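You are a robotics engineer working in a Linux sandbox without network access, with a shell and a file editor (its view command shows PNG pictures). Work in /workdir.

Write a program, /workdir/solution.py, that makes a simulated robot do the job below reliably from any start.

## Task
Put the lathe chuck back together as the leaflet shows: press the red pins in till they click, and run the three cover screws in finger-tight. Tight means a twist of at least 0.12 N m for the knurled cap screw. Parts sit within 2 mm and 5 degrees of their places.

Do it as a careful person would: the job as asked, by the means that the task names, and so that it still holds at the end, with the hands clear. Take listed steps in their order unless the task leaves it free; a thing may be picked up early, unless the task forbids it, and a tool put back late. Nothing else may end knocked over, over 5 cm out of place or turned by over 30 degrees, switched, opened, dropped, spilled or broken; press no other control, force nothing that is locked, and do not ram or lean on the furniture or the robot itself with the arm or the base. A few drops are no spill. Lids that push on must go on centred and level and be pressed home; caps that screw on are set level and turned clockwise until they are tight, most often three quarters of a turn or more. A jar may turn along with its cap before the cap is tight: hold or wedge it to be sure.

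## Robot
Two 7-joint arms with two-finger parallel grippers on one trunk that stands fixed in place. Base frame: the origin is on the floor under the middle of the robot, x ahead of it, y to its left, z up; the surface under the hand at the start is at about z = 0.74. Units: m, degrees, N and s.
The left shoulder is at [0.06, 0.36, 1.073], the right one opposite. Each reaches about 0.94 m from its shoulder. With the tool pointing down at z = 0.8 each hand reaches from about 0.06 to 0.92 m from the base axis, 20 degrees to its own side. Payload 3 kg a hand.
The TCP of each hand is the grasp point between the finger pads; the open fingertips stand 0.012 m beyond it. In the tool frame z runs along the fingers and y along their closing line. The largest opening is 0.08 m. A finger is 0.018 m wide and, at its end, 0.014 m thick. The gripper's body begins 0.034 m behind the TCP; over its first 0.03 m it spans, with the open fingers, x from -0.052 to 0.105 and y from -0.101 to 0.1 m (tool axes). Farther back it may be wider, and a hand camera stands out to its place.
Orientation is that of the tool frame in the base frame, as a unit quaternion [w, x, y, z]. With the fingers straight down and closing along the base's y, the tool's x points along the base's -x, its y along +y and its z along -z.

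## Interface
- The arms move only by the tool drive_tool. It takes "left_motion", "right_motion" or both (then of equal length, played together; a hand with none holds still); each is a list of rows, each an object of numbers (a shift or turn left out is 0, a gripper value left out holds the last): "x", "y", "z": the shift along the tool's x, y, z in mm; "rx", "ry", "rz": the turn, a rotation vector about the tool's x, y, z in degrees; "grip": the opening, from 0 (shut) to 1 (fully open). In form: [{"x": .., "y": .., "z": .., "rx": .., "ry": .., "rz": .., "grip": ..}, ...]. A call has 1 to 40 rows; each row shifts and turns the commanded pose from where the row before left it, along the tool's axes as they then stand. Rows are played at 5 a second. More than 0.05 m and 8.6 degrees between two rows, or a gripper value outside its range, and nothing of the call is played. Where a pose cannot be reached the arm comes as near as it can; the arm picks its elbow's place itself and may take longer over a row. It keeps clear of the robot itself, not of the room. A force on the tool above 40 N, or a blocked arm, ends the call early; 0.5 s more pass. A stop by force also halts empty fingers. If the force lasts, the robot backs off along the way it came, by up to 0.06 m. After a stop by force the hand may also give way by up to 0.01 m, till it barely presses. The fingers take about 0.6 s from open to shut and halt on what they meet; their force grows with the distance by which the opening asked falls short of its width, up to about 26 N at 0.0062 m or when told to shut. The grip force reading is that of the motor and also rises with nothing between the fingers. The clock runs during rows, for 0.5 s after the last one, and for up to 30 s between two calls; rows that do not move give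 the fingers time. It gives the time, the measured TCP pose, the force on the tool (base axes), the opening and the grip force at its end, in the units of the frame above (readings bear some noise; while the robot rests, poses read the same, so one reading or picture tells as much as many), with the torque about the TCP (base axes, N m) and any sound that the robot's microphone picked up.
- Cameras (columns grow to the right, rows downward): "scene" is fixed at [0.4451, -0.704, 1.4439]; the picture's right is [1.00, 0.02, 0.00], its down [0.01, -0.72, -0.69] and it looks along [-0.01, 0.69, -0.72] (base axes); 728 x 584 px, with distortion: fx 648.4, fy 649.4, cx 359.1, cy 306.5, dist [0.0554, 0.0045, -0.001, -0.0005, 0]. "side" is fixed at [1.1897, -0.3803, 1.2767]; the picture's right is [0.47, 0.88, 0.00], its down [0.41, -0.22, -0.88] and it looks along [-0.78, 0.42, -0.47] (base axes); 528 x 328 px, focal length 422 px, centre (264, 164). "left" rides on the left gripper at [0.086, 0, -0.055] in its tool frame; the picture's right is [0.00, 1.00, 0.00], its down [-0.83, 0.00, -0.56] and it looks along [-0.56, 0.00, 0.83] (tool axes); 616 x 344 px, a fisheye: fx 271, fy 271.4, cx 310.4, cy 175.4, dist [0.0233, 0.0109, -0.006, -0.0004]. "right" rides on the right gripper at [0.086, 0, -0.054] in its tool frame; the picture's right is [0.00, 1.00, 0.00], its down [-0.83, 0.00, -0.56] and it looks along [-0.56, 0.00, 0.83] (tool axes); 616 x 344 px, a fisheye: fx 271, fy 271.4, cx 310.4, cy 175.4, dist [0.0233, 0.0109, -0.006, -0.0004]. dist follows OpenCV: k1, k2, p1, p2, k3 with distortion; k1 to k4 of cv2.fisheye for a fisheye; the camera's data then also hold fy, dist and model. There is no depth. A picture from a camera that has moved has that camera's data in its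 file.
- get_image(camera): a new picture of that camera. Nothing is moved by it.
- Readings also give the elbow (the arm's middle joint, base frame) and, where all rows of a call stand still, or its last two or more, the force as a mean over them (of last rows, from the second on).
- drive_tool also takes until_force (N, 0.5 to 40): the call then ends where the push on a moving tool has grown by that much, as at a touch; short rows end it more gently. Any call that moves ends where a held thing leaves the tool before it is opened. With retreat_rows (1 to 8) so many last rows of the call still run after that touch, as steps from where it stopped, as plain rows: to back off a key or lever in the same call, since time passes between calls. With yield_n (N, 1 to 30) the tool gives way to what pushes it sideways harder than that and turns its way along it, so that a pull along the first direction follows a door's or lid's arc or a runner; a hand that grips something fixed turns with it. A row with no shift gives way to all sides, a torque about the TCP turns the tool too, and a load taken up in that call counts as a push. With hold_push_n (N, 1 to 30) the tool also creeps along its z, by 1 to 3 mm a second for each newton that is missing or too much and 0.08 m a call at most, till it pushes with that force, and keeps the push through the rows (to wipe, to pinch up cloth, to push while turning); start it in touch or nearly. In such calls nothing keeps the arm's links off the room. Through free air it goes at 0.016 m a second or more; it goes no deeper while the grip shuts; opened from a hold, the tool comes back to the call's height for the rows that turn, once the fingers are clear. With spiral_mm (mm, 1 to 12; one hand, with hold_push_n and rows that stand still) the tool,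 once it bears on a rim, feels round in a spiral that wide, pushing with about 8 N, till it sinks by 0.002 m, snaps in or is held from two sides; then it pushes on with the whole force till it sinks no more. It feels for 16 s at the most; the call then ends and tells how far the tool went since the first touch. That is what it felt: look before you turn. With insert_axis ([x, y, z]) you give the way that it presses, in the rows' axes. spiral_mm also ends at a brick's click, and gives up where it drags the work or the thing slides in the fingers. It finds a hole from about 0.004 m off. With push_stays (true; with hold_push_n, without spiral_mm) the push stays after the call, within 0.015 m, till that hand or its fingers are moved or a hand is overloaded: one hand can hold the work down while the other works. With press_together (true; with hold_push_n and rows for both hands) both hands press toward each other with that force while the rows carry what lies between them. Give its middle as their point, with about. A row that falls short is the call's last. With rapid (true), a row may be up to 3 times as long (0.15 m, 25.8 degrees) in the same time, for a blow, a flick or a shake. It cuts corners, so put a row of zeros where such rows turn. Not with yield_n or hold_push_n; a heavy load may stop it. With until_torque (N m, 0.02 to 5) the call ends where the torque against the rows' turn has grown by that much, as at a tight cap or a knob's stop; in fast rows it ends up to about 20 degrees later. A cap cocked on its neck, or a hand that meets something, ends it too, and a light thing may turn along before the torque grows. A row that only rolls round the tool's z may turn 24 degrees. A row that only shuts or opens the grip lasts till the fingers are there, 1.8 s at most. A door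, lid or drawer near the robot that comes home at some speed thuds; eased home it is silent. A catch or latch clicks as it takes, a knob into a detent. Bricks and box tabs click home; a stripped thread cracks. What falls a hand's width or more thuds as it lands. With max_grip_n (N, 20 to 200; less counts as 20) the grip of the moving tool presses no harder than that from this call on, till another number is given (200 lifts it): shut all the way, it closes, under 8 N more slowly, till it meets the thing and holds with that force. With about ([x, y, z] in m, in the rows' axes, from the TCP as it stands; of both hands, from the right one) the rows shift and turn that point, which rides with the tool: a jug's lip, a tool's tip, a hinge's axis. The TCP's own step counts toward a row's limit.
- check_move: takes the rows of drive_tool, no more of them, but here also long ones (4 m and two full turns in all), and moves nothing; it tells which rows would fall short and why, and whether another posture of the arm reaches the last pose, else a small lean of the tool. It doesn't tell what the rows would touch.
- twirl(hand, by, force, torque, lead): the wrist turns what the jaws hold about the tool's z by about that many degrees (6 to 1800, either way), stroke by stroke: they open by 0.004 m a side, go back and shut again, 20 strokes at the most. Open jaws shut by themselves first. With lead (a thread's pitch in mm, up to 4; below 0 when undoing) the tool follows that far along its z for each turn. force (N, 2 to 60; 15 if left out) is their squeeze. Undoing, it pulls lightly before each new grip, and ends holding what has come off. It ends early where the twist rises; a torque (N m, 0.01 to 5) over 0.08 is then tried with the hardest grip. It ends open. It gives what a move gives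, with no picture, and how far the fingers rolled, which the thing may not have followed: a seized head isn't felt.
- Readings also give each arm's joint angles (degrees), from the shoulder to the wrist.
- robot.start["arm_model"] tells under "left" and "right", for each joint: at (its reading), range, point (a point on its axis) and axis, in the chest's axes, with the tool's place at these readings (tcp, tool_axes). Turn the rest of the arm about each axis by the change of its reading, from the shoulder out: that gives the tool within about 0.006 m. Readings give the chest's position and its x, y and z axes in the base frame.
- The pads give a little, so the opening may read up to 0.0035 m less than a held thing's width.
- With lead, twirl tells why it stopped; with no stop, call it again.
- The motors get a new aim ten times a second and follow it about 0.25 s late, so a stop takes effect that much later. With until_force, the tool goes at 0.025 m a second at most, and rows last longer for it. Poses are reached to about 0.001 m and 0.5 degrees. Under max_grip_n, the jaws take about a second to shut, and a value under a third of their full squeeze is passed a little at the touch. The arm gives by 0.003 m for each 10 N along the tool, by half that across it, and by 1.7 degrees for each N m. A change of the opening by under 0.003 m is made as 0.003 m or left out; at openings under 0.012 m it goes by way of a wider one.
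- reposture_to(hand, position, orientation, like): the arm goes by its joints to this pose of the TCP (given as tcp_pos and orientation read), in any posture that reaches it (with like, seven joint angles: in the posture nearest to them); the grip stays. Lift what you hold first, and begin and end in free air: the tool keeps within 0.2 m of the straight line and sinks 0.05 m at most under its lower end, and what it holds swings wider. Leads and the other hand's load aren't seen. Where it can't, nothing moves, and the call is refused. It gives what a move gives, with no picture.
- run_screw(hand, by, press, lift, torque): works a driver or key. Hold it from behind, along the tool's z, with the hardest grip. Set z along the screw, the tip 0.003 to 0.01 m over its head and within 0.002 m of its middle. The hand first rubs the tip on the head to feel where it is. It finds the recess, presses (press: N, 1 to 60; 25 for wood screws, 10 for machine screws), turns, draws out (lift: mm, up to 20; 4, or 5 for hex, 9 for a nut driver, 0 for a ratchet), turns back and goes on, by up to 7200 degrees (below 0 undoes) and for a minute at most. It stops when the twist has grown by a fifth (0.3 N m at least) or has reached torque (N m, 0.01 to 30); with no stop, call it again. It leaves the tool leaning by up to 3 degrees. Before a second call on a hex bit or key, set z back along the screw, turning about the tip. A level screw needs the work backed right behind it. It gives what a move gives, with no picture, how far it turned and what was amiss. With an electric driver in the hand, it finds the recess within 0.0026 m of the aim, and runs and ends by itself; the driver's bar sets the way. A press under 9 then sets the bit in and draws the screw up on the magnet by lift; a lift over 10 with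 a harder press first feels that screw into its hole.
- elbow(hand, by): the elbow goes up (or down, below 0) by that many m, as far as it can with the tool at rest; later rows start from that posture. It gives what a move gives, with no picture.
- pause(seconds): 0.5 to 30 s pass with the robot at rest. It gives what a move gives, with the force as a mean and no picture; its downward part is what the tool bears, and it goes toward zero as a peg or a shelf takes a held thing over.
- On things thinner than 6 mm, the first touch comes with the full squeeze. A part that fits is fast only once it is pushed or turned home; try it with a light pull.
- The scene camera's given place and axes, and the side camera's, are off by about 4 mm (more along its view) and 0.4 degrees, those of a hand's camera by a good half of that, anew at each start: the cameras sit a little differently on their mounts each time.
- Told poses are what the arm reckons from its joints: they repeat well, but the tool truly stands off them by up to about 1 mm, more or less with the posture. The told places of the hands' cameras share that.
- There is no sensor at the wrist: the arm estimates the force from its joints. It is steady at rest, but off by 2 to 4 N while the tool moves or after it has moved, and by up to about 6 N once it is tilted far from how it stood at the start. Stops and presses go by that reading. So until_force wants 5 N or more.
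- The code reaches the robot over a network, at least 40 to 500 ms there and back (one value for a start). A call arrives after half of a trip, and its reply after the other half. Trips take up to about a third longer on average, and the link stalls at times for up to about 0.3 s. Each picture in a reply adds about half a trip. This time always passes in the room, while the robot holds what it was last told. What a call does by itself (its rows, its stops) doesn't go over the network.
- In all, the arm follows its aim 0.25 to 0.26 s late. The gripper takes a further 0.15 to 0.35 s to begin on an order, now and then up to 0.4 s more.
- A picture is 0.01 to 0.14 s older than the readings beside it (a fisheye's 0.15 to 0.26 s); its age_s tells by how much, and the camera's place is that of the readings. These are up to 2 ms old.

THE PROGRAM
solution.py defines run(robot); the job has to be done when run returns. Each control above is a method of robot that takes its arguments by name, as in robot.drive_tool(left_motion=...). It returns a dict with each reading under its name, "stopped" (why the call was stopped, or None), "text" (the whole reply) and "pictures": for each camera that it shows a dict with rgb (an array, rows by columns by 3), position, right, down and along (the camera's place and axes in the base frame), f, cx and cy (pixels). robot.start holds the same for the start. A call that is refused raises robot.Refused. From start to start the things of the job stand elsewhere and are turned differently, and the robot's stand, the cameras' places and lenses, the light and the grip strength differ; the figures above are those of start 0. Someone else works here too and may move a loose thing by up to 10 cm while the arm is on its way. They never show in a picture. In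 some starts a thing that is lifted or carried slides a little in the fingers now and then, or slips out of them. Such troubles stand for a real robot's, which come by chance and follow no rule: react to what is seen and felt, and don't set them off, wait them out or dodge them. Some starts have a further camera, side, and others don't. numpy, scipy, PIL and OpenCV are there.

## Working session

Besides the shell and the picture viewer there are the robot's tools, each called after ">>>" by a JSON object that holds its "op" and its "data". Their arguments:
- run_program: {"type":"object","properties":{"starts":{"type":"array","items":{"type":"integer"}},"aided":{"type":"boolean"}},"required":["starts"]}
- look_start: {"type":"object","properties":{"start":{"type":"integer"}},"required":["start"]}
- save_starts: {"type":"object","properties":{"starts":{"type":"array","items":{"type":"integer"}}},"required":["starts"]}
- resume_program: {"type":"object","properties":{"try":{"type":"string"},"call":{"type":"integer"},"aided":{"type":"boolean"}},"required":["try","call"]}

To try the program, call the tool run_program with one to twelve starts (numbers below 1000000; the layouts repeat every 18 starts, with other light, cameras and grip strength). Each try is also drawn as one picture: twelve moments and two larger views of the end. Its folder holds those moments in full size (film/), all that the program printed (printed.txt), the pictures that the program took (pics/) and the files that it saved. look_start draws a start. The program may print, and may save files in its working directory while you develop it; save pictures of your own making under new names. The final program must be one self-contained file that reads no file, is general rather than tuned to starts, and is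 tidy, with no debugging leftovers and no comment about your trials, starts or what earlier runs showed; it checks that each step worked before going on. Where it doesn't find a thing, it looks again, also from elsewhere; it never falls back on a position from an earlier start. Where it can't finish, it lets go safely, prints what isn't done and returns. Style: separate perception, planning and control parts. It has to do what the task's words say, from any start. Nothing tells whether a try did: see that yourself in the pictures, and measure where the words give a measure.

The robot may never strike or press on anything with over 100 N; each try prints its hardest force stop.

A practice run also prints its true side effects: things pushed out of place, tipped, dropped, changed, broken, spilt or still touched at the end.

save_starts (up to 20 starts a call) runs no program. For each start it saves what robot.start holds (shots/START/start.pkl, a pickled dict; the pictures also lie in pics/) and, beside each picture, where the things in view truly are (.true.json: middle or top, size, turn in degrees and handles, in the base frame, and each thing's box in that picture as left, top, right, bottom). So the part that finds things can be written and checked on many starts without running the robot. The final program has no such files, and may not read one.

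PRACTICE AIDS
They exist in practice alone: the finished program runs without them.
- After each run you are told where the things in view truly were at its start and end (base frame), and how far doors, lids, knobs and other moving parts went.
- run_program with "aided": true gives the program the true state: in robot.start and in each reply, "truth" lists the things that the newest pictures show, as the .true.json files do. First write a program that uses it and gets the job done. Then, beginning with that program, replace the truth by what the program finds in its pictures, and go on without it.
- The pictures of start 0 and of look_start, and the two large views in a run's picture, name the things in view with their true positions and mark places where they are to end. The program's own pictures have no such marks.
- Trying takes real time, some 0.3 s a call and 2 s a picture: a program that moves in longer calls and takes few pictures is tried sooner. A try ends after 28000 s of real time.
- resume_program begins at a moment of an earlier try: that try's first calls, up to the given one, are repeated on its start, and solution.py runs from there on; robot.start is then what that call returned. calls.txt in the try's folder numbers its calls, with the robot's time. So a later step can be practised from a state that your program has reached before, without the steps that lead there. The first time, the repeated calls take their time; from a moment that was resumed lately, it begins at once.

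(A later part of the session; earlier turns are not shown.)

```bash
cd /workdir && wc -l src/*.py && ls runs | tail -14 && cat src/i_job.py
```

```text
  133 src/a_geometry.py
  224 src/b_shapes.py
  137 src/c_fit.py
  299 src/d_scene.py
  117 src/e_close.py
  187 src/f_planning.py
  220 src/g_grasps.py
  164 src/h_control.py
  382 src/i_job.py
 1863 total
020_start8
020_start9
021_start10
021_start12
021_start13
021_start14
021_start15
021_start16
021_start17
021_start2
021_start3
021_start5
021_start6
021_start8
# ======================================================================================================
# The job
# ======================================================================================================

class Job:
    ATTEMPTS = 9
    # Rounds of places for the left camera, mirrored for the right one: x, y, and the tool's yaw and pitch.
    OVERVIEWS = [[(420, 200, 180, 20), (660, 330, 180, 20)], [(600, 30, 180, 30), (430, 400, 180, 28)],
                 [(380, 10, 180, 15), (670, 220, 150, 22)]]

    def __init__(self, robot):
        link, self.scene = Link(robot), Scene()
        kinematics = {side: Kinematics(robot.start, side) for side in ("left", "right")}
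        self.planner = Planner(self.scene, [model.pivots[0] for model in kinematics.values()])
        self.left, self.right = self.arms = [Arm(link, self.planner, *item) for item in kinematics.items()]
        self.left.other, self.right.other = self.right, self.left
        self.seats = ([Seat(GEAR), Seat(RING)] + [Seat(shape, angle) for shape in (PINION, PIN) for angle in PIN_ANGLES]
                      + [Seat(COVER, SCREW_ANGLES[0])] + [Seat(SCREW, angle) for angle in SCREW_ANGLES])

    def run(self):
        for seat in self.seats:
            if not self.persist(seat):
                break
        self.clear_hands()
        for seat in self.seats:
            if not seat.done:
                print("Not done: the %s at %d degrees round the chuck." % (seat.shape.name, seat.angle))
        if all(seat.done for seat in self.seats):
            print("The chuck is together: the pins are pressed home and the screws are tight.")

    def persist(self, seat):
        """Fits one part, looking afresh and trying again after each setback."""
        for attempt in range(self.ATTEMPTS):
            try:
                if attempt:
                    self.recover(seat, attempt)
                elif not self.scene.loose(seat.shape):
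                    self.survey(seat.shape, rounds=1)
                self.fit(seat)
                return True
            except Setback as setback:
                print("Setback with the %s: %s." % (seat.shape.name, setback))
        return False

    def recover(self, seat, attempt):
        """Frees the hands and, if the part is lost, looks for it: on the chuck if it may be there, then on the table."""
        lost = seat.part is None and not any(arm.load for arm in self.arms)
        strayed = self.scene.chuck is not None and (attempt % 4 == 0 or any(
            level_distance(place(arm.tool), place(self.scene.chuck)) < PLATE_RADIUS + 20 for arm in self.arms))
        self.clear_hands()
        if lost and strayed and self.search_chuck(seat):
            return
        if seat.part is None and (lost or not self.scene.loose(seat.shape)):
            self.survey(seat.shape, rounds=1 + attempt // 3)

    def clear_hands(self):
        """Leaves tight places, lays down what the hands hold, and parks them."""
        for action in (self.back_out, self.empty_hand, Arm.park):
            for arm in sorted(self.arms, key=lambda arm: arm.load is not None):
                try:
                    action(arm)
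                except Setback as setback:
                    print("Setback while clearing the hands: %s." % setback)

    @staticmethod
    def back_out(arm):
        if arm.load is None and arm.way_out and arm.opening > 2.5:
            arm.grip(min(arm.opening + 7, FULL_OPENING))
        arm.withdraw()

    def empty_hand(self, arm):
        if arm.load:
            arm.take_turn()
            self.set_down(arm)

    # ---- looking ----

    def survey(self, needed, rounds):
        """Looks over the table, from further places as long as the chuck or the part needed is missing."""
        wanted, views = Counter(seat.shape for seat in self.seats if seat.part is None), []
        if self.scene.chuck is None:
            for arm in self.arms:
                if arm.tool[2, 3] < 1060:
                    arm.move(raised(arm.tool, 1070 - arm.tool[2, 3]))
        for done, spots in enumerate(self.OVERVIEWS, 1):
            for arm in sorted(self.arms, key=lambda arm: arm.parked):
                views += self.overview(arm, spots)
            read_scene(self.scene, views, wanted)
            if done >= rounds and self.scene.loose(needed) and self.scene.leaflet is not None:
                break
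        if not self.scene.loose(needed):
            raise Setback("it is nowhere to be seen")
        for arm in sorted(self.arms, key=lambda arm: arm.parked):
            if arm.chuck is None:
                self.measure_chuck(arm)

    @staticmethod
    def overview(arm, spots):
        arm.take_turn()
        arm.grip(FULL_OPENING)
        views = []
        for x, y, yaw, pitch in spots:
            tool = downward(np.zeros(3), yaw * arm.sign, pitch)
            arm.travel(frame(origin=vector(x, y * arm.sign, 1145) - place(tool @ arm.mount)) @ tool)
            views.append(arm.look())
        if arm.mount_score < 0.65:
            fit = calibrate_mount(views)
            if fit.score > arm.mount_score:
                arm.mount, arm.mount_score = fit.pose, fit.score
        for view in views:
            view.mount = arm.mount
        return views

    def measure_chuck(self, arm):
        """Each arm measures the chuck for itself, so that its own errors drop out."""
        views = arm.close_views(place(self.scene.chuck), (160, 200))
        fit = locate_chuck(self.scene.chuck, views, (0, 60) if arm.other.chuck is None else (0,))
        if fit.score < CHUCK.least_score:
            if arm.other.chuck is None:
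                self.scene.chuck = None
            raise Setback("the chuck is not where it seemed to be")
        arm.chuck = self.scene.chuck = fit.pose

    def search_chuck(self, seat):
        """Tells whether the seat's part is found on the chuck, in its seat or out of it."""
        arm, expected = seat.arm or self.left, seat.pose(self.scene.chuck, seat.let_go)
        views = arm.close_views(place(expected), (170, 210))
        part = find_on_chuck(self.scene, seat.shape, views, expected)
        if part:
            self.scene.parts.append(part)
            if seat.holds(part, self.scene.chuck):
                seat.arm, seat.part, part.fitted = arm, part, True
        return part is not None

    def inspect(self, arm, part):
        views = arm.close_views(part.centre, (190, 240) if isinstance(part.shape, Disc) else (140, 180, 230), [part])
        if not locate(self.scene, part, views):
            self.scene.dismissed.append((part.shape, part.centre))
            raise Setback("it is not where it was seen")

    def check_hold(self, arm):
        """Looks at how the part sits in the fingers now."""
        shape, held = arm.load
        fit = locate_held(shape, arm.look(), held)
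        if fit.score < shape.least_score:
            raise Setback("it cannot be made out in the fingers")
        arm.load = shape, fit.pose

    # ---- fetching ----

    def fetch(self, seat):
        """Ends with a part for the seat in a hand, held the way it goes in; returns that arm."""
        part = self.scene.easiest(seat.shape)
        arm = self.left if part.centre[1] > (150 if seat.shape in (PIN, SCREW) else 0) else self.right
        try:
            for _ in range(4):
                self.inspect(arm, part)
                grasp = plan_grasp(self.planner, [arm, arm.other], part, seat)
                if grasp.arm is not arm:
                    arm = grasp.arm
                    self.inspect(arm, part)
                    grasp = plan_grasp(self.planner, [arm], part, seat)
                self.pick(grasp, part)
                if grasp.direct:
                    return self.hand_over(arm, seat) if seat.shape in (PIN, SCREW) else arm
                part = self.set_down(arm)
            raise Setback("it will not lie so that it can be taken")
        except Setback:
            self.scene.troubles.append(part.centre)
            raise

    def pick(self, grasp, part):
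        arm, hover = grasp.arm, raised(grasp.tool, HOVER)
        arm.grip(grasp.opening)
        arm.travel(hover)
        arm.settle(hover, 1.5)
        if not still_there(part, arm.look()):
            raise Setback("it has been moved")
        arm.way_out = [hover]
        if arm.feel(raised(grasp.tool, 10), 10, 5) > 3 or arm.feel(grasp.tool, 8, 2) > 1.6:
            raise Setback("the fingers met something on the way down")
        held = inverse(arm.tool) @ part.pose
        if not arm.close_on(grasp.width):
            raise Setback("the fingers closed to %.1f mm, which is not its width" % arm.opening)
        held[1, 3] -= apply(held, part.shape.head * Z)[1]
        arm.load = part.shape, held
        self.scene.parts.remove(part)
        arm.withdraw()

    def set_down(self, arm):
        """Lays the load on the table; returns it as a loose part."""
        tool = plan_set_down(self.planner, arm)
        arm.travel(raised(tool, HOVER))
        arm.way_out = [raised(tool, HOVER)]
        arm.feel(raised(tool, -1), 6)
        part = Part(arm.load[0], arm.tool @ arm.load[1])
        arm.release(min(arm.opening + 10, FULL_OPENING))
        arm.withdraw()
        self.scene.parts.append(part)
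        return part

    def hand_over(self, holder, seat):
        """The other hand takes the pin or screw by its head, so that it points along that hand's fingers."""
        taker, shape = holder.other, seat.shape
        offer, take = plan_meeting(self.planner, holder, place(seat.pose(self.scene.chuck)))
        holder.travel(offer)
        holder.settle(offer, 1.5)
        offered = holder.tool @ holder.load[1]
        taker.grip(shape.width + 8)
        taker.travel(offered @ take @ shift(z=-70))
        taker.way_out, holder.way_out = [taker.tool], [holder.tool @ shift(z=-50)]
        for _ in range(3):
            taker.move(offered @ take @ shift(z=-22), 15)
            expected, fit = offered, locate_offered(shape, taker.look(), offered, holder.tool)
            if fit.score < shape.least_score:
                raise Setback("the other hand cannot make it out")
            offered = fit.pose
            holder.load = shape, inverse(holder.tool) @ offered
            if np.abs(difference(expected, offered)[:5]).max() < 2:
                break
        taker.move(offered @ take @ shift(z=-14))
        if taker.feel(offered @ take, 8, 2) > 1.6 or not taker.close_on(shape.width):
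            raise Setback("the other hand did not get hold of it")
        held = inverse(taker.tool) @ offered @ take @ shift(z=HEAD_GRIP)
        held[1, 3] = 0
        holder.release(22)
        taker.load, taker.way_out = (shape, held), []
        holder.withdraw()
        taker.take_turn()
        return taker

    # ---- fitting ----

    def fit(self, seat):
        if seat.part is None:
            seat.arm = self.fetch(seat)
            self.insert(seat.arm, seat)
        finish = {PINION: self.push_pinion, PIN: self.press_pin, COVER: self.check_cover, SCREW: self.run_screw_in}
        if seat.shape in finish:
            finish[seat.shape](seat.arm, seat)
        seat.done = True
        for arm in self.arms:
            arm.withdraw()

    def insert(self, arm, seat):
        """Lines the part up with its seat, feels it in as far as it goes freely, and lets go."""
        def tool(short):
            return seat.pose(arm.chuck, short) @ turn(Z, roll) @ inverse(arm.load[1])

        def short_of_let_go():
            return (place(tool(seat.let_go)) - place(arm.tool)) @ way

        if seat.shape is SCREW:
            yaw, stroke = plan_stroke(self.planner, arm, seat)
            roll = yaw_of(seat.pose(arm.chuck)) - yaw
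        else:
            cost = placing_costs(self.planner, arm, seat, arm.load[1][None])[0]
            if not np.isfinite(cost).any():
                raise Setback("the hand cannot reach its place")
            roll = seat.rolls[cost.argmin()]
        way = unit(place(tool(0)) - place(tool(1)))
        arm.travel(tool(seat.entry + 5))
        arm.way_out = [arm.tool, raised(arm.tool, 25)]
        self.check_hold(arm)
        arm.move(tool(seat.entry + 1))
        arm.settle(tool(seat.entry - 2))
        beyond = 0 if seat.shape is PINION else 2
        arm.feel(tool(seat.let_go - beyond), 8, 2.5)
        if short_of_let_go() > 1.8:
            arm.search(way, 10, 4)
            arm.feel(tool(seat.let_go - beyond), 8, 2.5)
        if short_of_let_go() > 1.8:
            raise Setback("it stuck %.1f mm short of its place" % short_of_let_go())
        if seat.shape is SCREW:
            self.start_thread(arm, stroke)
        arm.release(seat.release_opening)
        seat.part = Part(seat.shape, seat.pose(self.scene.chuck), fitted=True)
        self.scene.parts.append(seat.part)
        log("NOTE released", still_there(Part(seat.shape, seat.pose(arm.chuck, seat.let_go)), arm.look()))

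    def unseat(self, seat, reason):
        self.scene.parts.remove(seat.part)
        seat.part = None
        raise Setback(reason)

    def come_to(self, arm, pose, opening):
        """Brings the fingers to a pose at the chuck, from close by or from anywhere."""
        if arm.way_out:
            arm.move(pose, 10)
            arm.grip(opening)
        else:
            arm.take_turn()
            arm.grip(opening)
            arm.travel(raised(pose, 25))
        arm.way_out = [pose, raised(pose, 25)]
        arm.settle(pose, 1.2)

    def push_pinion(self, arm, seat):
        """Pushes the pinion home with the side of the shut fingers."""
        def tool(short):
            return downward(place(seat.pose(arm.chuck, short + PAD_HALF)) + 5.5 * Z, yaw)

        yaws = yaw_of(arm.chuck) + seat.angle + np.array([0, 180])
        yaw = yaws[np.abs(wrap(yaws - yaw_of(arm.tool))).argmin()]
        self.come_to(arm, tool(seat.let_go + 5), 0)
        short = arm.feel(tool(-4), 14, 2) - 4
        log("NOTE pinion", short)
        if short > 1.8:
            raise Setback("it stands %.1f mm out of its bore" % short)

    def head_height(self, arm, seat, yaw):
        """Feels with the shut fingertips how far the head of a pin or screw stands above where it is to end."""
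        self.come_to(arm, seat.fingertips(arm.chuck, seat.let_go + 4, yaw), 0)
        height = arm.feel(seat.fingertips(arm.chuck, -4, yaw), 7, 1.5) - 4
        arm.move(arm.way_out[0])
        log("NOTE height", height)
        if height < -2.5:
            self.unseat(seat, "it is not in its hole")
        return height

    def press_pin(self, arm, seat):
        """Presses the pin, harder each time, until it has clicked down."""
        yaw = yaw_of(arm.tool) if arm.way_out else 180
        height, clicked = self.head_height(arm, seat, yaw), False
        if abs(height - seat.let_go) > 1.6 and abs(height) > 0.8:
            self.unseat(seat, "it does not stand in its hole")
        for step, limit in ((1, {"until_force": 34}), (2, {"until_force": 39}), (4, {"until_force": 39}), (8, {})):
            arm.drive(arm.rows_to(seat.fingertips(arm.chuck, -30, yaw), step), **limit)
            clicked = clicked or arm.link.heard("snap")
            if self.head_height(arm, seat, yaw) < (1.5 if clicked else 0.8):
                return
        raise Setback("it does not click down")

    def check_cover(self, arm, seat):
        arm.withdraw()
        home = seat.pose(arm.chuck)
        fit = locate_disc(seat.part, arm.close_views(place(home), (170, 210), [seat.part]))
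        error = difference(home, fit.pose)
        log("NOTE cover", error)

    def start_thread(self, arm, stroke):
        """The first stroke, about the screw's own axis however it sits in the fingers."""
        axis, angles = place(arm.tool @ arm.load[1]), np.arange(8, stroke + 1, 8)
        arm.drive(arm.rows_through(upright(axis - vector(z=angles * SCREW_PITCH / 360), -angles)
                                   @ frame(origin=-axis) @ arm.tool), until_torque=0.3)

    def run_screw_in(self, arm, seat):
        """Turns the screw in, stroke by stroke, until it resists a slow twist; then feels that its head is down."""
        yaw, stroke = plan_stroke(self.planner, arm, seat)
        out = seat.let_go - stroke * SCREW_PITCH / 360 if arm.way_out else self.head_height(arm, seat, yaw)
        slow = False
        for _ in range(3 + int(3000 / stroke)):
            self.regrip(arm, seat, downward(place(seat.pose(arm.chuck, max(out, 0.5))) + HEAD_GRIP * Z, yaw))
            step, count, torque = (6, min(stroke // 6, 10), 0.15) if slow else (24, stroke // 24, 0.3)
            stopped = arm.drive([{"rz": step, "z": step * SCREW_PITCH / 360}] * count, until_torque=torque)
            turned = (yaw + 10 - yaw_of(arm.tool)) % 360 - 10
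            if slow and stopped and turned < 18:
                break
            out -= turned * SCREW_PITCH / 360
            slow = stopped or (out < -0.5 and not slow)
        else:
            raise Setback("it does not get tight")
        arm.release(seat.release_opening)
        height = self.head_height(arm, seat, yaw_of(arm.tool))
        if height > 1.2:
            raise Setback("it is tight with its head %.1f mm up" % height)

    def regrip(self, arm, seat, pose):
        """Opens the fingers, swings back to the pose and shuts them on the screw's head."""
        arm.release(seat.release_opening)
        back = (yaw_of(pose) - yaw_of(arm.tool) + 30) % 360 - 30
        count = int(np.ceil(abs(back) / 24))
        if count:
            arm.drive([{"rz": float(-back / count)}] * count)
        arm.way_out = [raised(pose, 35)]
        arm.settle(pose, 1.0)
        if not arm.close_on(SCREW.width):
            self.unseat(seat, "it is not in its hole")


def run(robot):
    Job(robot).run()
```

```bash
cd /workdir && cat src/a_geometry.py src/b_shapes.py src/c_fit.py
```

```text
"""Reassembles the lathe chuck: scroll gear, thrust ring, three pinions, three pins, cover, three screws.

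Lengths are in mm and angles in degrees; poses are 4x4 matrices, and most helpers also take stacks of them.
The parts of this file: geometry, the known shapes, perception, planning, control, and the job itself.
"""
import copy
from collections import Counter, namedtuple
from itertools import product

import cv2
import numpy as np
from scipy.spatial import cKDTree
from scipy.spatial.transform import Rotation

# ======================================================================================================
# Geometry
# ======================================================================================================

X, Y, Z = np.eye(3)


def unit(v):
    return v / (np.linalg.norm(v, axis=-1, keepdims=True) + 1e-12)


def vector(x=0.0, y=0.0, z=0.0):
    return np.stack(np.broadcast_arrays(x, y, z), -1).astype(float)


def heading(degrees):
    return vector(np.cos(np.radians(degrees)), np.sin(np.radians(degrees)))


def wrap(degrees, period=360.0):
    return (degrees + period / 2) % period - period / 2


def ramp(value, low, high):
    return np.clip((value - low) / (high - low), 0, 1)


def combinations(*axes):
    """Every combination of the values given, as one flat array for each argument."""
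    return [grid.ravel() for grid in np.meshgrid(*axes, indexing="ij")]


def frame(axes=np.eye(3), origin=np.zeros(3)):
    axes, origin = np.asarray(axes, float), np.asarray(origin, float)
    pose = np.zeros(np.broadcast_shapes(axes.shape[:-2], origin.shape[:-1]) + (4, 4))
    pose[..., :3, :3], pose[..., :3, 3], pose[..., 3, 3] = axes, origin, 1
    return pose


def shift(x=0.0, y=0.0, z=0.0):
    return frame(origin=vector(x, y, z))


def turn(axis, degrees):
    angle = np.radians(np.asarray(degrees, float))[..., None, None]
    cross = np.cross(np.eye(3), np.asarray(axis, float)[..., None, :])
    return frame(np.eye(3) + np.sin(angle) * cross + (1 - np.cos(angle)) * cross @ cross)


def motion(six):
    """The pose of a shift and a rotation vector."""
    return frame(turn(unit(six[..., 3:]), np.linalg.norm(six[..., 3:], axis=-1))[..., :3, :3], six[..., :3])


def difference(start, end):
    """The motion from start to end, in the axes of start."""
    step = inverse(start) @ end
    return np.r_[step[:3, 3], Rotation.from_matrix(step[:3, :3]).as_rotvec(degrees=True)]


def inverse(pose):
    axes = np.swapaxes(pose[..., :3, :3], -1, -2)
    return frame(axes, -(axes @ pose[..., :3, 3:])[..., 0])


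def apply(pose, points):
    """Carries points by a pose; a stack of poses gives a stack of point sets."""
    moved = np.atleast_2d(points) @ np.swapaxes(pose[..., :3, :3], -1, -2) + pose[..., None, :3, 3]
    return moved[..., 0, :] if np.ndim(points) == 1 else moved


def place(pose):
    return pose[..., :3, 3]


def axis_of(pose, index=2):
    return pose[..., :3, index]


def yaw_of(pose, index=0):
    return np.degrees(np.arctan2(pose[..., 1, index], pose[..., 0, index]))


def angle_between(a, b):
    return np.degrees(np.arccos(np.clip((unit(a) * unit(b)).sum(-1), -1, 1)))


def level_distance(a, b):
    return np.linalg.norm((np.asarray(a) - b)[..., :2], axis=-1)


def upright(origin, yaw=0.0):
    return frame(origin=origin) @ turn(Z, yaw)


def lying(origin, yaw, rise=0.0):
    """A pose whose z points along yaw and rises by that angle, with x on top."""
    return upright(origin, yaw) @ turn(Y, -np.asarray(rise)) @ frame(np.stack([Z, -Y, X], 1))


def downward(origin, yaw, pitch=0.0):
    """A tool pose: fingers down, the camera's side towards yaw, the tips swung to that side by pitch."""
    return upright(origin, yaw) @ turn(Y, -np.asarray(pitch)) @ turn(X, 180)


def raised(pose, height):
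    return shift(z=height) @ pose


def box_distance(points, low, high):
    beyond = np.maximum(np.subtract(low, points), points - high)
    return np.linalg.norm(np.maximum(beyond, 0), axis=-1) + np.minimum(beyond.max(-1), 0)


def tube_distance(points, bottom, top, outer, inner=-np.inf):
    radial_axial = np.stack([np.hypot(points[..., 0], points[..., 1]), points[..., 2]], -1)
    return box_distance(radial_axial, (inner, bottom), (outer, top))


# ======================================================================================================
# Known shapes
# ======================================================================================================

# A tint is the way a surface stands out from its surroundings, in (log red/green, log blue/green, log light).
ANY, RED, GREEN, ORANGE, BEIGE, DARK, STEEL = range(7)
TINTS = np.array([[0, 0, 0], [2, 0, 0], [-2.5, -2.5, 0], [2.5, -2.5, 0], [0, -7, 0], [0, 0, -2.5], [5, -5, 0]])

# Points along edges. An edge with a drop tops a wall, whose foot is the outline where the wall faces the eye.
Edges = namedtuple("Edges", "point tangent outward drop inside outside")


def joined(pieces):
    return Edges(*map(np.concatenate, zip(*pieces)))


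def chosen(edges, keep):
    return Edges(*(field[keep] for field in edges))


def edges_at(point, tangent, outward, inside=ANY, outside=ANY, drop=0.0):
    ones = np.ones(len(point), int)
    return Edges(point, tangent * ones[:, None], outward * ones[:, None], drop * ones, inside * ones, outside * ones)


def line_edges(start, end, outward, count, inside, drop=0.0):
    start, end = np.asarray(start, float), np.asarray(end, float)
    along = (np.arange(count)[:, None] + 0.5) / count
    return edges_at(start + along * (end - start), unit(end - start), outward, inside, drop=drop)


def circle_edges(centre, radius, inside=ANY, drop=0.0, hole=False, count=None):
    count = count or int(np.clip(2.5 * radius, 16, 72))
    radial = heading(360 * (np.arange(count) + 0.5) / count)
    return edges_at(centre + radius * radial, np.cross(Z, radial), -radial if hole else radial, inside, drop=drop)


class Shape:
    """A solid of revolution about z, given by the corners (z, radius, tint of the face that follows),
    with further edges of its own. `blank` tells where on it no edge is to be looked for, and `least_score` how well
    it has to fit a picture to be believed."""

    def __init__(self, name, profile=(), extra=(), blank=None, least_score=0.22):
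        self.name, self.extra, self.blank, self.least_score = name, list(extra), blank, least_score
        corners = np.array(profile, float).reshape(-1, 3)
        self.z, self.r, self.tint = corners[:, 0], corners[:, 1], corners[:-1, 2].astype(int)
        self.rims = [circle_edges(z * Z, r) for z, r in zip(self.z, self.r) if r > 0]

    @property
    def skin(self):
        """Points all over the shape."""
        return np.vstack([edges.point[::2] for edges in self.rims + self.extra])

    def top_at(self, radius):
        """The height of the solid's upper face at these distances from its axis."""
        share = (radius[..., None] - self.r[:-1]) / (np.diff(self.r) + 1e-9)
        return np.where((share >= 0) & (share <= 1), self.z[:-1] + share * np.diff(self.z), -np.inf).max(-1)

    def first_hit(self, eye, targets):
        """How far along the way from the eye to each target the solid is met (1 at the target), and its tint."""
        rise = np.where(np.diff(self.z) == 0, 1e-3, np.diff(self.z))
        slope, way = np.diff(self.r) / rise, (targets - eye)[:, None, :]
        r_eye, r_way = self.r[:-1] + slope * (eye[2] - self.z[:-1]), slope * way[..., 2]
        a = way[..., 0] ** 2 + way[..., 1] ** 2 - r_way ** 2
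        b = way[..., 0] * eye[0] + way[..., 1] * eye[1] - r_eye * r_way
        square = b ** 2 - a * (eye[0] ** 2 + eye[1] ** 2 - r_eye ** 2)
        t = (-b + np.array([-1, 1])[:, None, None] * np.sqrt(np.abs(square))) / (a + 1e-12)
        share = (eye[2] + t * way[..., 2] - self.z[:-1]) / rise
        t = np.where((square > 0) & (share >= 0) & (share <= 1) & (t > 0), t, np.inf).min(0)
        return t.min(1), np.where(np.isfinite(t.min(1)), self.tint[t.argmin(1)], ANY)

    def flanks(self, eye):
        """The lines along which the eye grazes the round faces."""
        out, bearing = np.hypot(eye[0], eye[1]) + 1e-9, np.degrees(np.arctan2(eye[1], eye[0]))
        for z0, z1, r0, r1 in zip(self.z, self.z[1:], self.r, self.r[1:]):
            cosine = (r0 + (r1 - r0) * (eye[2] - z0) / (z1 - z0)) / out if abs(z1 - z0) > 3 else 1
            for side in (-1, 1) if abs(cosine) < 1 else ():
                radial = heading(bearing + side * np.degrees(np.arccos(cosine)))
                yield line_edges(z0 * Z + r0 * radial, z1 * Z + r1 * radial, radial, 6, ANY)

    def outline(self, eye):
        """The edges that an eye at this place in the shape's frame sees, with the tints on both sides."""
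        pieces = [e._replace(point=e.point - Z * (e.drop * (((eye - e.point) * e.outward).sum(1) > 0))[:, None])
                  for e in self.extra]
        if not self.rims:
            return joined(pieces)
        own = joined(self.rims + list(self.flanks(eye)))
        if self.blank:
            own = chosen(own, ~self.blank(own.point))
        across = unit(np.cross(own.point - eye, own.tangent))
        own = own._replace(outward=across, inside=self.first_hit(eye, own.point - 0.4 * across)[1],
                           outside=self.first_hit(eye, own.point + 0.4 * across)[1])
        edges = joined([own] + pieces)
        hidden_by = (1 - self.first_hit(eye, edges.point)[0]) * np.linalg.norm(edges.point - eye, axis=1)
        return chosen(edges, hidden_by < 0.6)

    def distance(self, points):
        """The distance from points in the shape's frame to a stack of cylinders that holds it."""
        return np.min([tube_distance(points, min(z0, z1), max(z0, z1), max(r0, r1))
                       for z0, z1, r0, r1 in zip(self.z, self.z[1:], self.r, self.r[1:]) if z1 > z0 + 3], 0)


class Rod(Shape):
    """A pin, screw or pinion: z runs from its thick end to the end that goes in first.
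    `head` is the z of the thick part's middle, `shank` the width of the thin part."""

    def __init__(self, name, profile, head, shank=None, **more):
        super().__init__(name, profile, **more)
        self.back, self.tip, self.radius = self.z.min(), self.z.max(), self.r.max()
        self.head, self.shank, self.width = head, shank, 2 * self.radius
        self.middle = (self.back + self.tip) / 2


class Disc(Shape):
    """The gear, ring or cover, with z up from its underside. It is held by its hub, which is `width` across, with the
    TCP at grip_height, and its underside comes to rest at seat, measured up from the chuck's rim."""

    def __init__(self, name, profile, width, grip_height, seat, **more):
        super().__init__(name, profile, **more)
        self.width, self.grip_height, self.seat, self.head = width, grip_height, seat, grip_height - 8
        self.back, self.tip, self.middle = 0.0, self.z.max(), self.z.max() / 2
        self.radius = level_distance(self.skin, 0).max()

    def distance(self, points):
        return np.minimum(super().distance(points), tube_distance(points, 0, 8, self.radius))


TABLE = 740.0
RIM_HEIGHT, PLATE_HEIGHT = 70.0, 10.0
PLATE_TOP, CAVITY_FLOOR = PLATE_HEIGHT - RIM_HEIGHT, -36.0
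RIM_RADIUS, CAVITY_RADIUS, PLATE_RADIUS, HOLE_CIRCLE = 69.3, 50.6, 97.5, 60.0
PIN_ANGLES, SCREW_ANGLES = (0, 120, 240), (60, 180, 300)
BORE_DEPTH, PINION_HOME, EAR_TOP, SCREW_PITCH = 16.0, 72.0, 5.0, 1.5
BLOCK_SIZE, BLOCK_STEPS = (157.0, 210.0), (10.0, 18.0)
CRADLE_PLACES, CRADLE_HEIGHT, RAIL_HEIGHT = (-65, 0, 65), 21.0, 16.3
BLOCK_HOLES = vector(*combinations((13, 58.5), CRADLE_PLACES, BLOCK_STEPS[1]))
LEAFLET_SIZE = (193.0, 420.0, 265.0)


def under_ear(points):
    bearing = wrap(np.degrees(np.arctan2(points[:, 1], points[:, 0])), 120)
    return (np.abs(bearing) < 16) & (np.hypot(points[:, 0], points[:, 1]) > 45)


def ear_edges():
    for angle in PIN_ANGLES:
        out, side, top = heading(angle), heading(angle + 90), 7.7 * Z
        yield circle_edges(HOLE_CIRCLE * out + top, 5.5, GREEN, drop=4.2, hole=True, count=20)
        yield line_edges(69.3 * out - 3 * side + top, 69.3 * out + 3 * side + top, out, 3, GREEN, drop=4.2)
        for sign in (-1, 1):
            yield line_edges(53 * out + sign * 12.2 * side + top, 63 * out + sign * 10 * side + top, sign * side,
                             5, GREEN, drop=4.2)


def block_edges():
    (x, y), (low, high) = np.array(BLOCK_SIZE) / 2, BLOCK_STEPS
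    yield line_edges((-x, -y, low), (-x, y, low), -X, 24, BEIGE, low)
    yield line_edges((x, -y, high), (x, y, high), X, 24, BEIGE, high)
    for sign in (-1, 1):
        yield line_edges((-x, sign * y, low), (0, sign * y, low), sign * Y, 10, BEIGE, low)
        yield line_edges((0, sign * y, high), (x, sign * y, high), sign * Y, 10, BEIGE, high)
    for hole in BLOCK_HOLES:
        yield circle_edges(hole, 5 if hole[0] > 30 else 3.3, DARK, count=8)


def leaflet_edges():
    x, y, height = LEAFLET_SIZE[0] / 2, LEAFLET_SIZE[1] / 2, LEAFLET_SIZE[2]
    yield line_edges((-x, -y, 0), (-x, y, 0), -X, 30, STEEL)
    for sign in (-1, 1):
        yield line_edges((-x, sign * y, 0), (-x / 2, sign * y, height / 2), sign * Y, 15, STEEL)


PIN = Rod("red pin", [(-10.7, 0, RED), (-10.7, 5.8, RED), (0, 6.15, RED), (0, 2.85, STEEL), (9.8, 2.85, STEEL),
                      (9.8, 0, ANY)], head=-5.4, shank=6)
SCREW = Rod("screw", [(-9.9, 0, DARK), (-9.9, 7.95, DARK), (0, 8.1, DARK), (0, 4.65, DARK), (12.8, 4.0, DARK),
                      (12.8, 0, ANY)], head=-5, shank=8, extra=[circle_edges(-9.9 * Z, 4.2, DARK, count=12)])
PINION = Rod("pinion", [(0.3, 0, STEEL), (0.3, 8.8, STEEL), (9, 8.8, STEEL), (9, 4.7, STEEL), (18, 4.7, STEEL),
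                        (18, 8.9, STEEL), (27, 8.95, DARK), (46.3, 5.45, DARK), (46.3, 0, ANY)], head=13.5,
             least_score=0.17)
GEAR = Disc("scroll gear", [(1, 20.1, DARK), (1.7, 49.65, DARK), (8.8, 49.25, DARK), (10.9, 25.85, DARK),
                            (23.9, 25.6, DARK), (23.7, 20.4, DARK), (1, 20.1, ANY)],
            width=52, grip_height=27, seat=-36.0)
RING = Disc("thrust ring", [(0.5, 20.45, ORANGE), (0.7, 25.8, ORANGE), (8.3, 25.6, ORANGE), (8.2, 20.45, ORANGE),
                            (0.5, 20.45, ANY)], width=52, grip_height=13.5, seat=-12.0)
COVER = Disc("cover", [(1.4, 14.65, GREEN), (3.6, 52.2, GREEN), (7.9, 51.4, GREEN), (8.3, 26.9, GREEN),
                       (19.6, 26.85, GREEN), (19.7, 15.15, GREEN), (1.4, 14.65, ANY)],
             width=54, grip_height=23, seat=-2.5, extra=ear_edges(), blank=under_ear)
CHUCK = Shape("chuck", [(PLATE_TOP - PLATE_HEIGHT, PLATE_RADIUS, DARK), (PLATE_TOP, PLATE_RADIUS, DARK),
                        (PLATE_TOP, RIM_RADIUS, STEEL), (0, RIM_RADIUS, STEEL), (-0.9, CAVITY_RADIUS, STEEL),
                        (CAVITY_FLOOR, CAVITY_RADIUS, STEEL), (CAVITY_FLOOR, 0, ANY)],
              extra=[circle_edges(HOLE_CIRCLE * heading(angle), radius, DARK)
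                     for angles, radius in ((PIN_ANGLES, 3.75), (SCREW_ANGLES, 5.25)) for angle in angles],
              blank=lambda points: (points[:, 2] < -30) & (np.hypot(points[:, 0], points[:, 1]) < RIM_RADIUS + 1))
BLOCK = Shape("block", extra=block_edges())
LEAFLET = Shape("leaflet", extra=leaflet_edges())

# The hand camera in the tool's frame, as drawn; each one sits a little off it.
CAMERA_MOUNT = shift(85.7, 0, -54.3) @ turn(Y, -34.27) @ turn(Z, 90)
FINGERTIP, PAD_BACK, PAD_HALF, PAD_THICKNESS, FINGER_THICKNESS, FULL_OPENING = 12.0, -6.0, 9.0, 10.0, 14.5, 80.0
PAD_LOOK = (8.35, -4.8, 9.25, 9.65)


def finger_boxes(opening):
    """The fingers as boxes (low corner, high corner) in the tool's frame."""
    steps = np.array([[(-PAD_HALF, 0, PAD_BACK), (PAD_HALF, FINGER_THICKNESS, FINGERTIP)],
                      [(-10, 9, -15), (10, 21, PAD_BACK)], [(-11, 12, -34), (11, 28, -15)]]) + opening / 2 * Y
    return np.concatenate([steps, np.sort(steps * [1, -1, 1], axis=1)])


def pad_shape(opening, mount):
    """The edges of the dark finger pads, in the frame of a camera with this mount."""
    front, back, tip, thickness = PAD_LOOK
    pieces = []
    for sign in (-1, 1):
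        inner, outer = sign * (opening / 2 + 3), sign * (opening / 2 + thickness)
        pieces += [line_edges((front, outer, back + 1), (front, outer, tip - 1), sign * Y, 10, DARK),
                   line_edges((2 - PAD_HALF, outer, back), (front - 2, outer, back), sign * Y, 10, DARK),
                   line_edges((front, inner, tip), (front, outer - sign, tip), Z, 8, DARK)]
    edges, to_camera = joined(pieces), inverse(mount)
    return Shape("pads", extra=[edges._replace(point=apply(to_camera, edges.point),
                                               tangent=edges.tangent @ to_camera[:3, :3].T,
                                               outward=edges.outward @ to_camera[:3, :3].T)])


# ======================================================================================================
# Perception: pictures, and fitting a known shape to their edges
# ======================================================================================================

def tone_of(rgb):
    logs = np.log(rgb + 6)
    return np.stack([logs[..., 0] - logs[..., 1], logs[..., 2] - logs[..., 1], logs.mean(-1)], -1)


def blocked_by_boxes(boxes, eye, targets):
    """Whether the way from the eye to each target leads through one of the boxes."""
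    crossings = (boxes - eye) / ((targets - eye)[:, None, None, :] + 1e-9)
    enter, leave = crossings.min(2).max(-1), crossings.max(2).min(-1)
    return ((enter < leave) & (enter < 0.99) & (leave > 0)).any(1)


class View:
    """A picture from a hand's fisheye camera, with the poses of camera and tool when it was taken."""

    def __init__(self, picture, tool, mount, opening):
        self.tool, self.mount, self.opening = tool, mount, opening
        self.focal = np.array([picture["f"], picture.get("fy", picture["f"])])
        self.centre, self.distortion = np.array([picture["cx"], picture["cy"]]) - 0.5, picture.get("dist", [0] * 4)
        self.rgb = cv2.GaussianBlur(np.asarray(picture["rgb"], np.float32), (0, 0), 0.6)
        self.size = np.array(self.rgb.shape[1::-1])

    @property
    def pose(self):
        return self.tool @ self.mount

    def from_tool(self):
        """The same picture, with the tool's frame in place of the base frame."""
        view = copy.copy(self)
        view.tool = frame()
        return view

    def project(self, points):
        local = apply(inverse(self.pose), points)
        off_axis = np.hypot(local[..., 0], local[..., 1]) + 1e-9
        angle = np.minimum(np.arctan2(off_axis, local[..., 2]), 1.4)
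        bent = angle * np.polyval(np.r_[self.distortion[3::-1], 1], angle ** 2)
        return self.centre + self.focal * local[..., :2] * (bent / off_axis)[..., None]

    def in_picture(self, pixels):
        inside = (pixels > 3).all(-1) & (pixels < self.size - [4, 22]).all(-1)
        return inside & (np.linalg.norm((pixels - self.centre) / self.focal, axis=-1) < 1.08)

    def sees(self, points):
        seen = self.in_picture(self.project(points))
        if self.opening is None:
            return seen
        return seen & ~blocked_by_boxes(finger_boxes(self.opening), place(self.mount),
                                        apply(inverse(self.tool), points))

    def sample(self, pixels, image=None):
        pixels = np.asarray(pixels, np.float32)
        return cv2.remap(self.rgb if image is None else image, pixels[..., 0], pixels[..., 1], cv2.INTER_LINEAR,
                         borderMode=cv2.BORDER_REPLICATE)


Matches = namedtuple("Matches", "view point pixel normal weight strength")
# The score (0 to 1) tells how well a shape's edges fit on average; the evidence also counts how many are seen.
Fit = namedtuple("Fit", "pose score evidence")


def match_edges(shape, pose, view, reach):
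    """For each visible edge point, the likeliest edge in the picture within about `reach` pixels across it."""
    edges = shape.outline(apply(inverse(pose), place(view.pose)))
    edges = chosen(edges, view.sees(apply(pose, edges.point)))
    if len(edges.point) < 3:
        return None
    pixel, ahead, outside = (view.project(apply(pose, edges.point + 0.2 * step))
                             for step in (0, edges.tangent, edges.outward))
    normal = unit(ahead - pixel) @ [[0, 1], [-1, 0]]
    normal *= np.sign(((outside - pixel) * normal).sum(1))[:, None]
    half = int(5 * reach) + 5
    offsets = np.arange(-half, half + 1) / 2
    colour = view.sample(pixel[:, None] + offsets[:, None] * normal[:, None])
    contrast = (np.linalg.norm(colour[:, 6:-2] - colour[:, 2:-6], axis=-1)
                / (np.linalg.norm(colour[:, 8:] + colour[:, :-8], axis=-1) / 2 + 60))
    tone = tone_of(colour)
    step, offsets = tone[:, :-8] - tone[:, 8:], offsets[4:-4]
    agreement = []
    for tint, sign in ((edges.inside, 1), (edges.outside, -1)):
        along = sign * (step * TINTS[tint][:, None]).sum(-1)
        agreement.append(np.clip(np.where((tint == STEEL)[:, None], np.abs(along), along), 0, 1))
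    crease = (edges.inside == edges.outside)[:, None]
    strength = contrast / (contrast + 0.15) * np.where(crease, 0.45, 0.15 + 0.85 * np.maximum(*agreement))
    before, here, after = contrast[:, :-2], contrast[:, 1:-1], contrast[:, 2:]
    merit = strength[:, 1:-1] * (here >= before) * (here >= after) * np.exp(-0.5 * (offsets[1:-1] / reach) ** 2)
    best = np.arange(len(pixel)), merit.argmax(1)
    between = 0.25 * (before - after)[best] / ((before + after - 2 * here)[best] - 1e-9)
    found = pixel + (offsets[1:-1][best[1]] + np.clip(between, -0.25, 0.25))[:, None] * normal
    return Matches(view, edges.point, found, normal, merit[best] ** 2, merit[best] / np.where(crease[:, 0], 0.6, 1))


def fit_shape(shape, views, guess, spread, reaches=(5, 3, 1.5, 1.2), pivot=frame()):
    """Moves the shape from its guessed pose onto the edges in the views. `spread` says how far it may be off along
    and about the axes of `pivot`, a pose in the shape's frame."""
    def posed(values):
        return guess @ pivot @ motion(values * spread) @ inverse(pivot)

    spread, state = np.asarray(spread, float), np.zeros(6)
    for reach in reaches:
        matches = [m for m in (match_edges(shape, posed(state), view, reach) for view in views) if m]
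        if not matches:
            return Fit(guess, 0.0, 0.0)
        weight = np.concatenate([m.weight for m in matches])
        for _ in range(3):
            poses = posed(state + 1e-3 * np.vstack([np.zeros(6), np.eye(6)]))
            error = np.hstack([((m.view.project(apply(poses, m.point)) - m.pixel) * m.normal).sum(-1)
                               for m in matches])
            slope = (error[1:] - error[0]) / 1e-3
            trust = 1.5 * weight / (1 + (error[0] / (0.5 * reach)) ** 2)
            state -= np.linalg.solve(slope * trust @ slope.T + np.eye(6), slope * trust @ error[0] + state)
    strength = np.concatenate([m.strength for m in matches])
    return Fit(posed(state), strength.mean(), (strength - 0.1).sum())


def best_fit(shape, views, guesses, spread, reach=5, pivot=frame()):
    """Tries many guesses roughly, and refines the three best."""
    rough = [fit_shape(shape, views, guess, spread, (reach, reach / 2, 1.5), pivot) for guess in guesses]
    fits = [fit_shape(shape, views, fit.pose, spread, (2.5, 1.5, 1.2, 1.2), pivot)
            for fit in sorted(rough, key=lambda fit: -fit.score)[:3]]
    return max(fits, key=lambda fit: fit.score)


def calibrate_mount(views):
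    """The camera's true pose on the hand, from where the finger pads appear in pictures with the jaws open."""
    views, told = [view.from_tool() for view in views], views[0].mount
    for view in views:
        view.opening = None
    along, across = combinations((-2.5, 0, 2.5), (-2.5, 0, 2.5))
    fit = best_fit(pad_shape(FULL_OPENING, told), views, told @ shift(along, across), (2, 2, 2, 0.15, 0.15, 0.15))
    return fit._replace(pose=told @ inverse(fit.pose) @ told)
```

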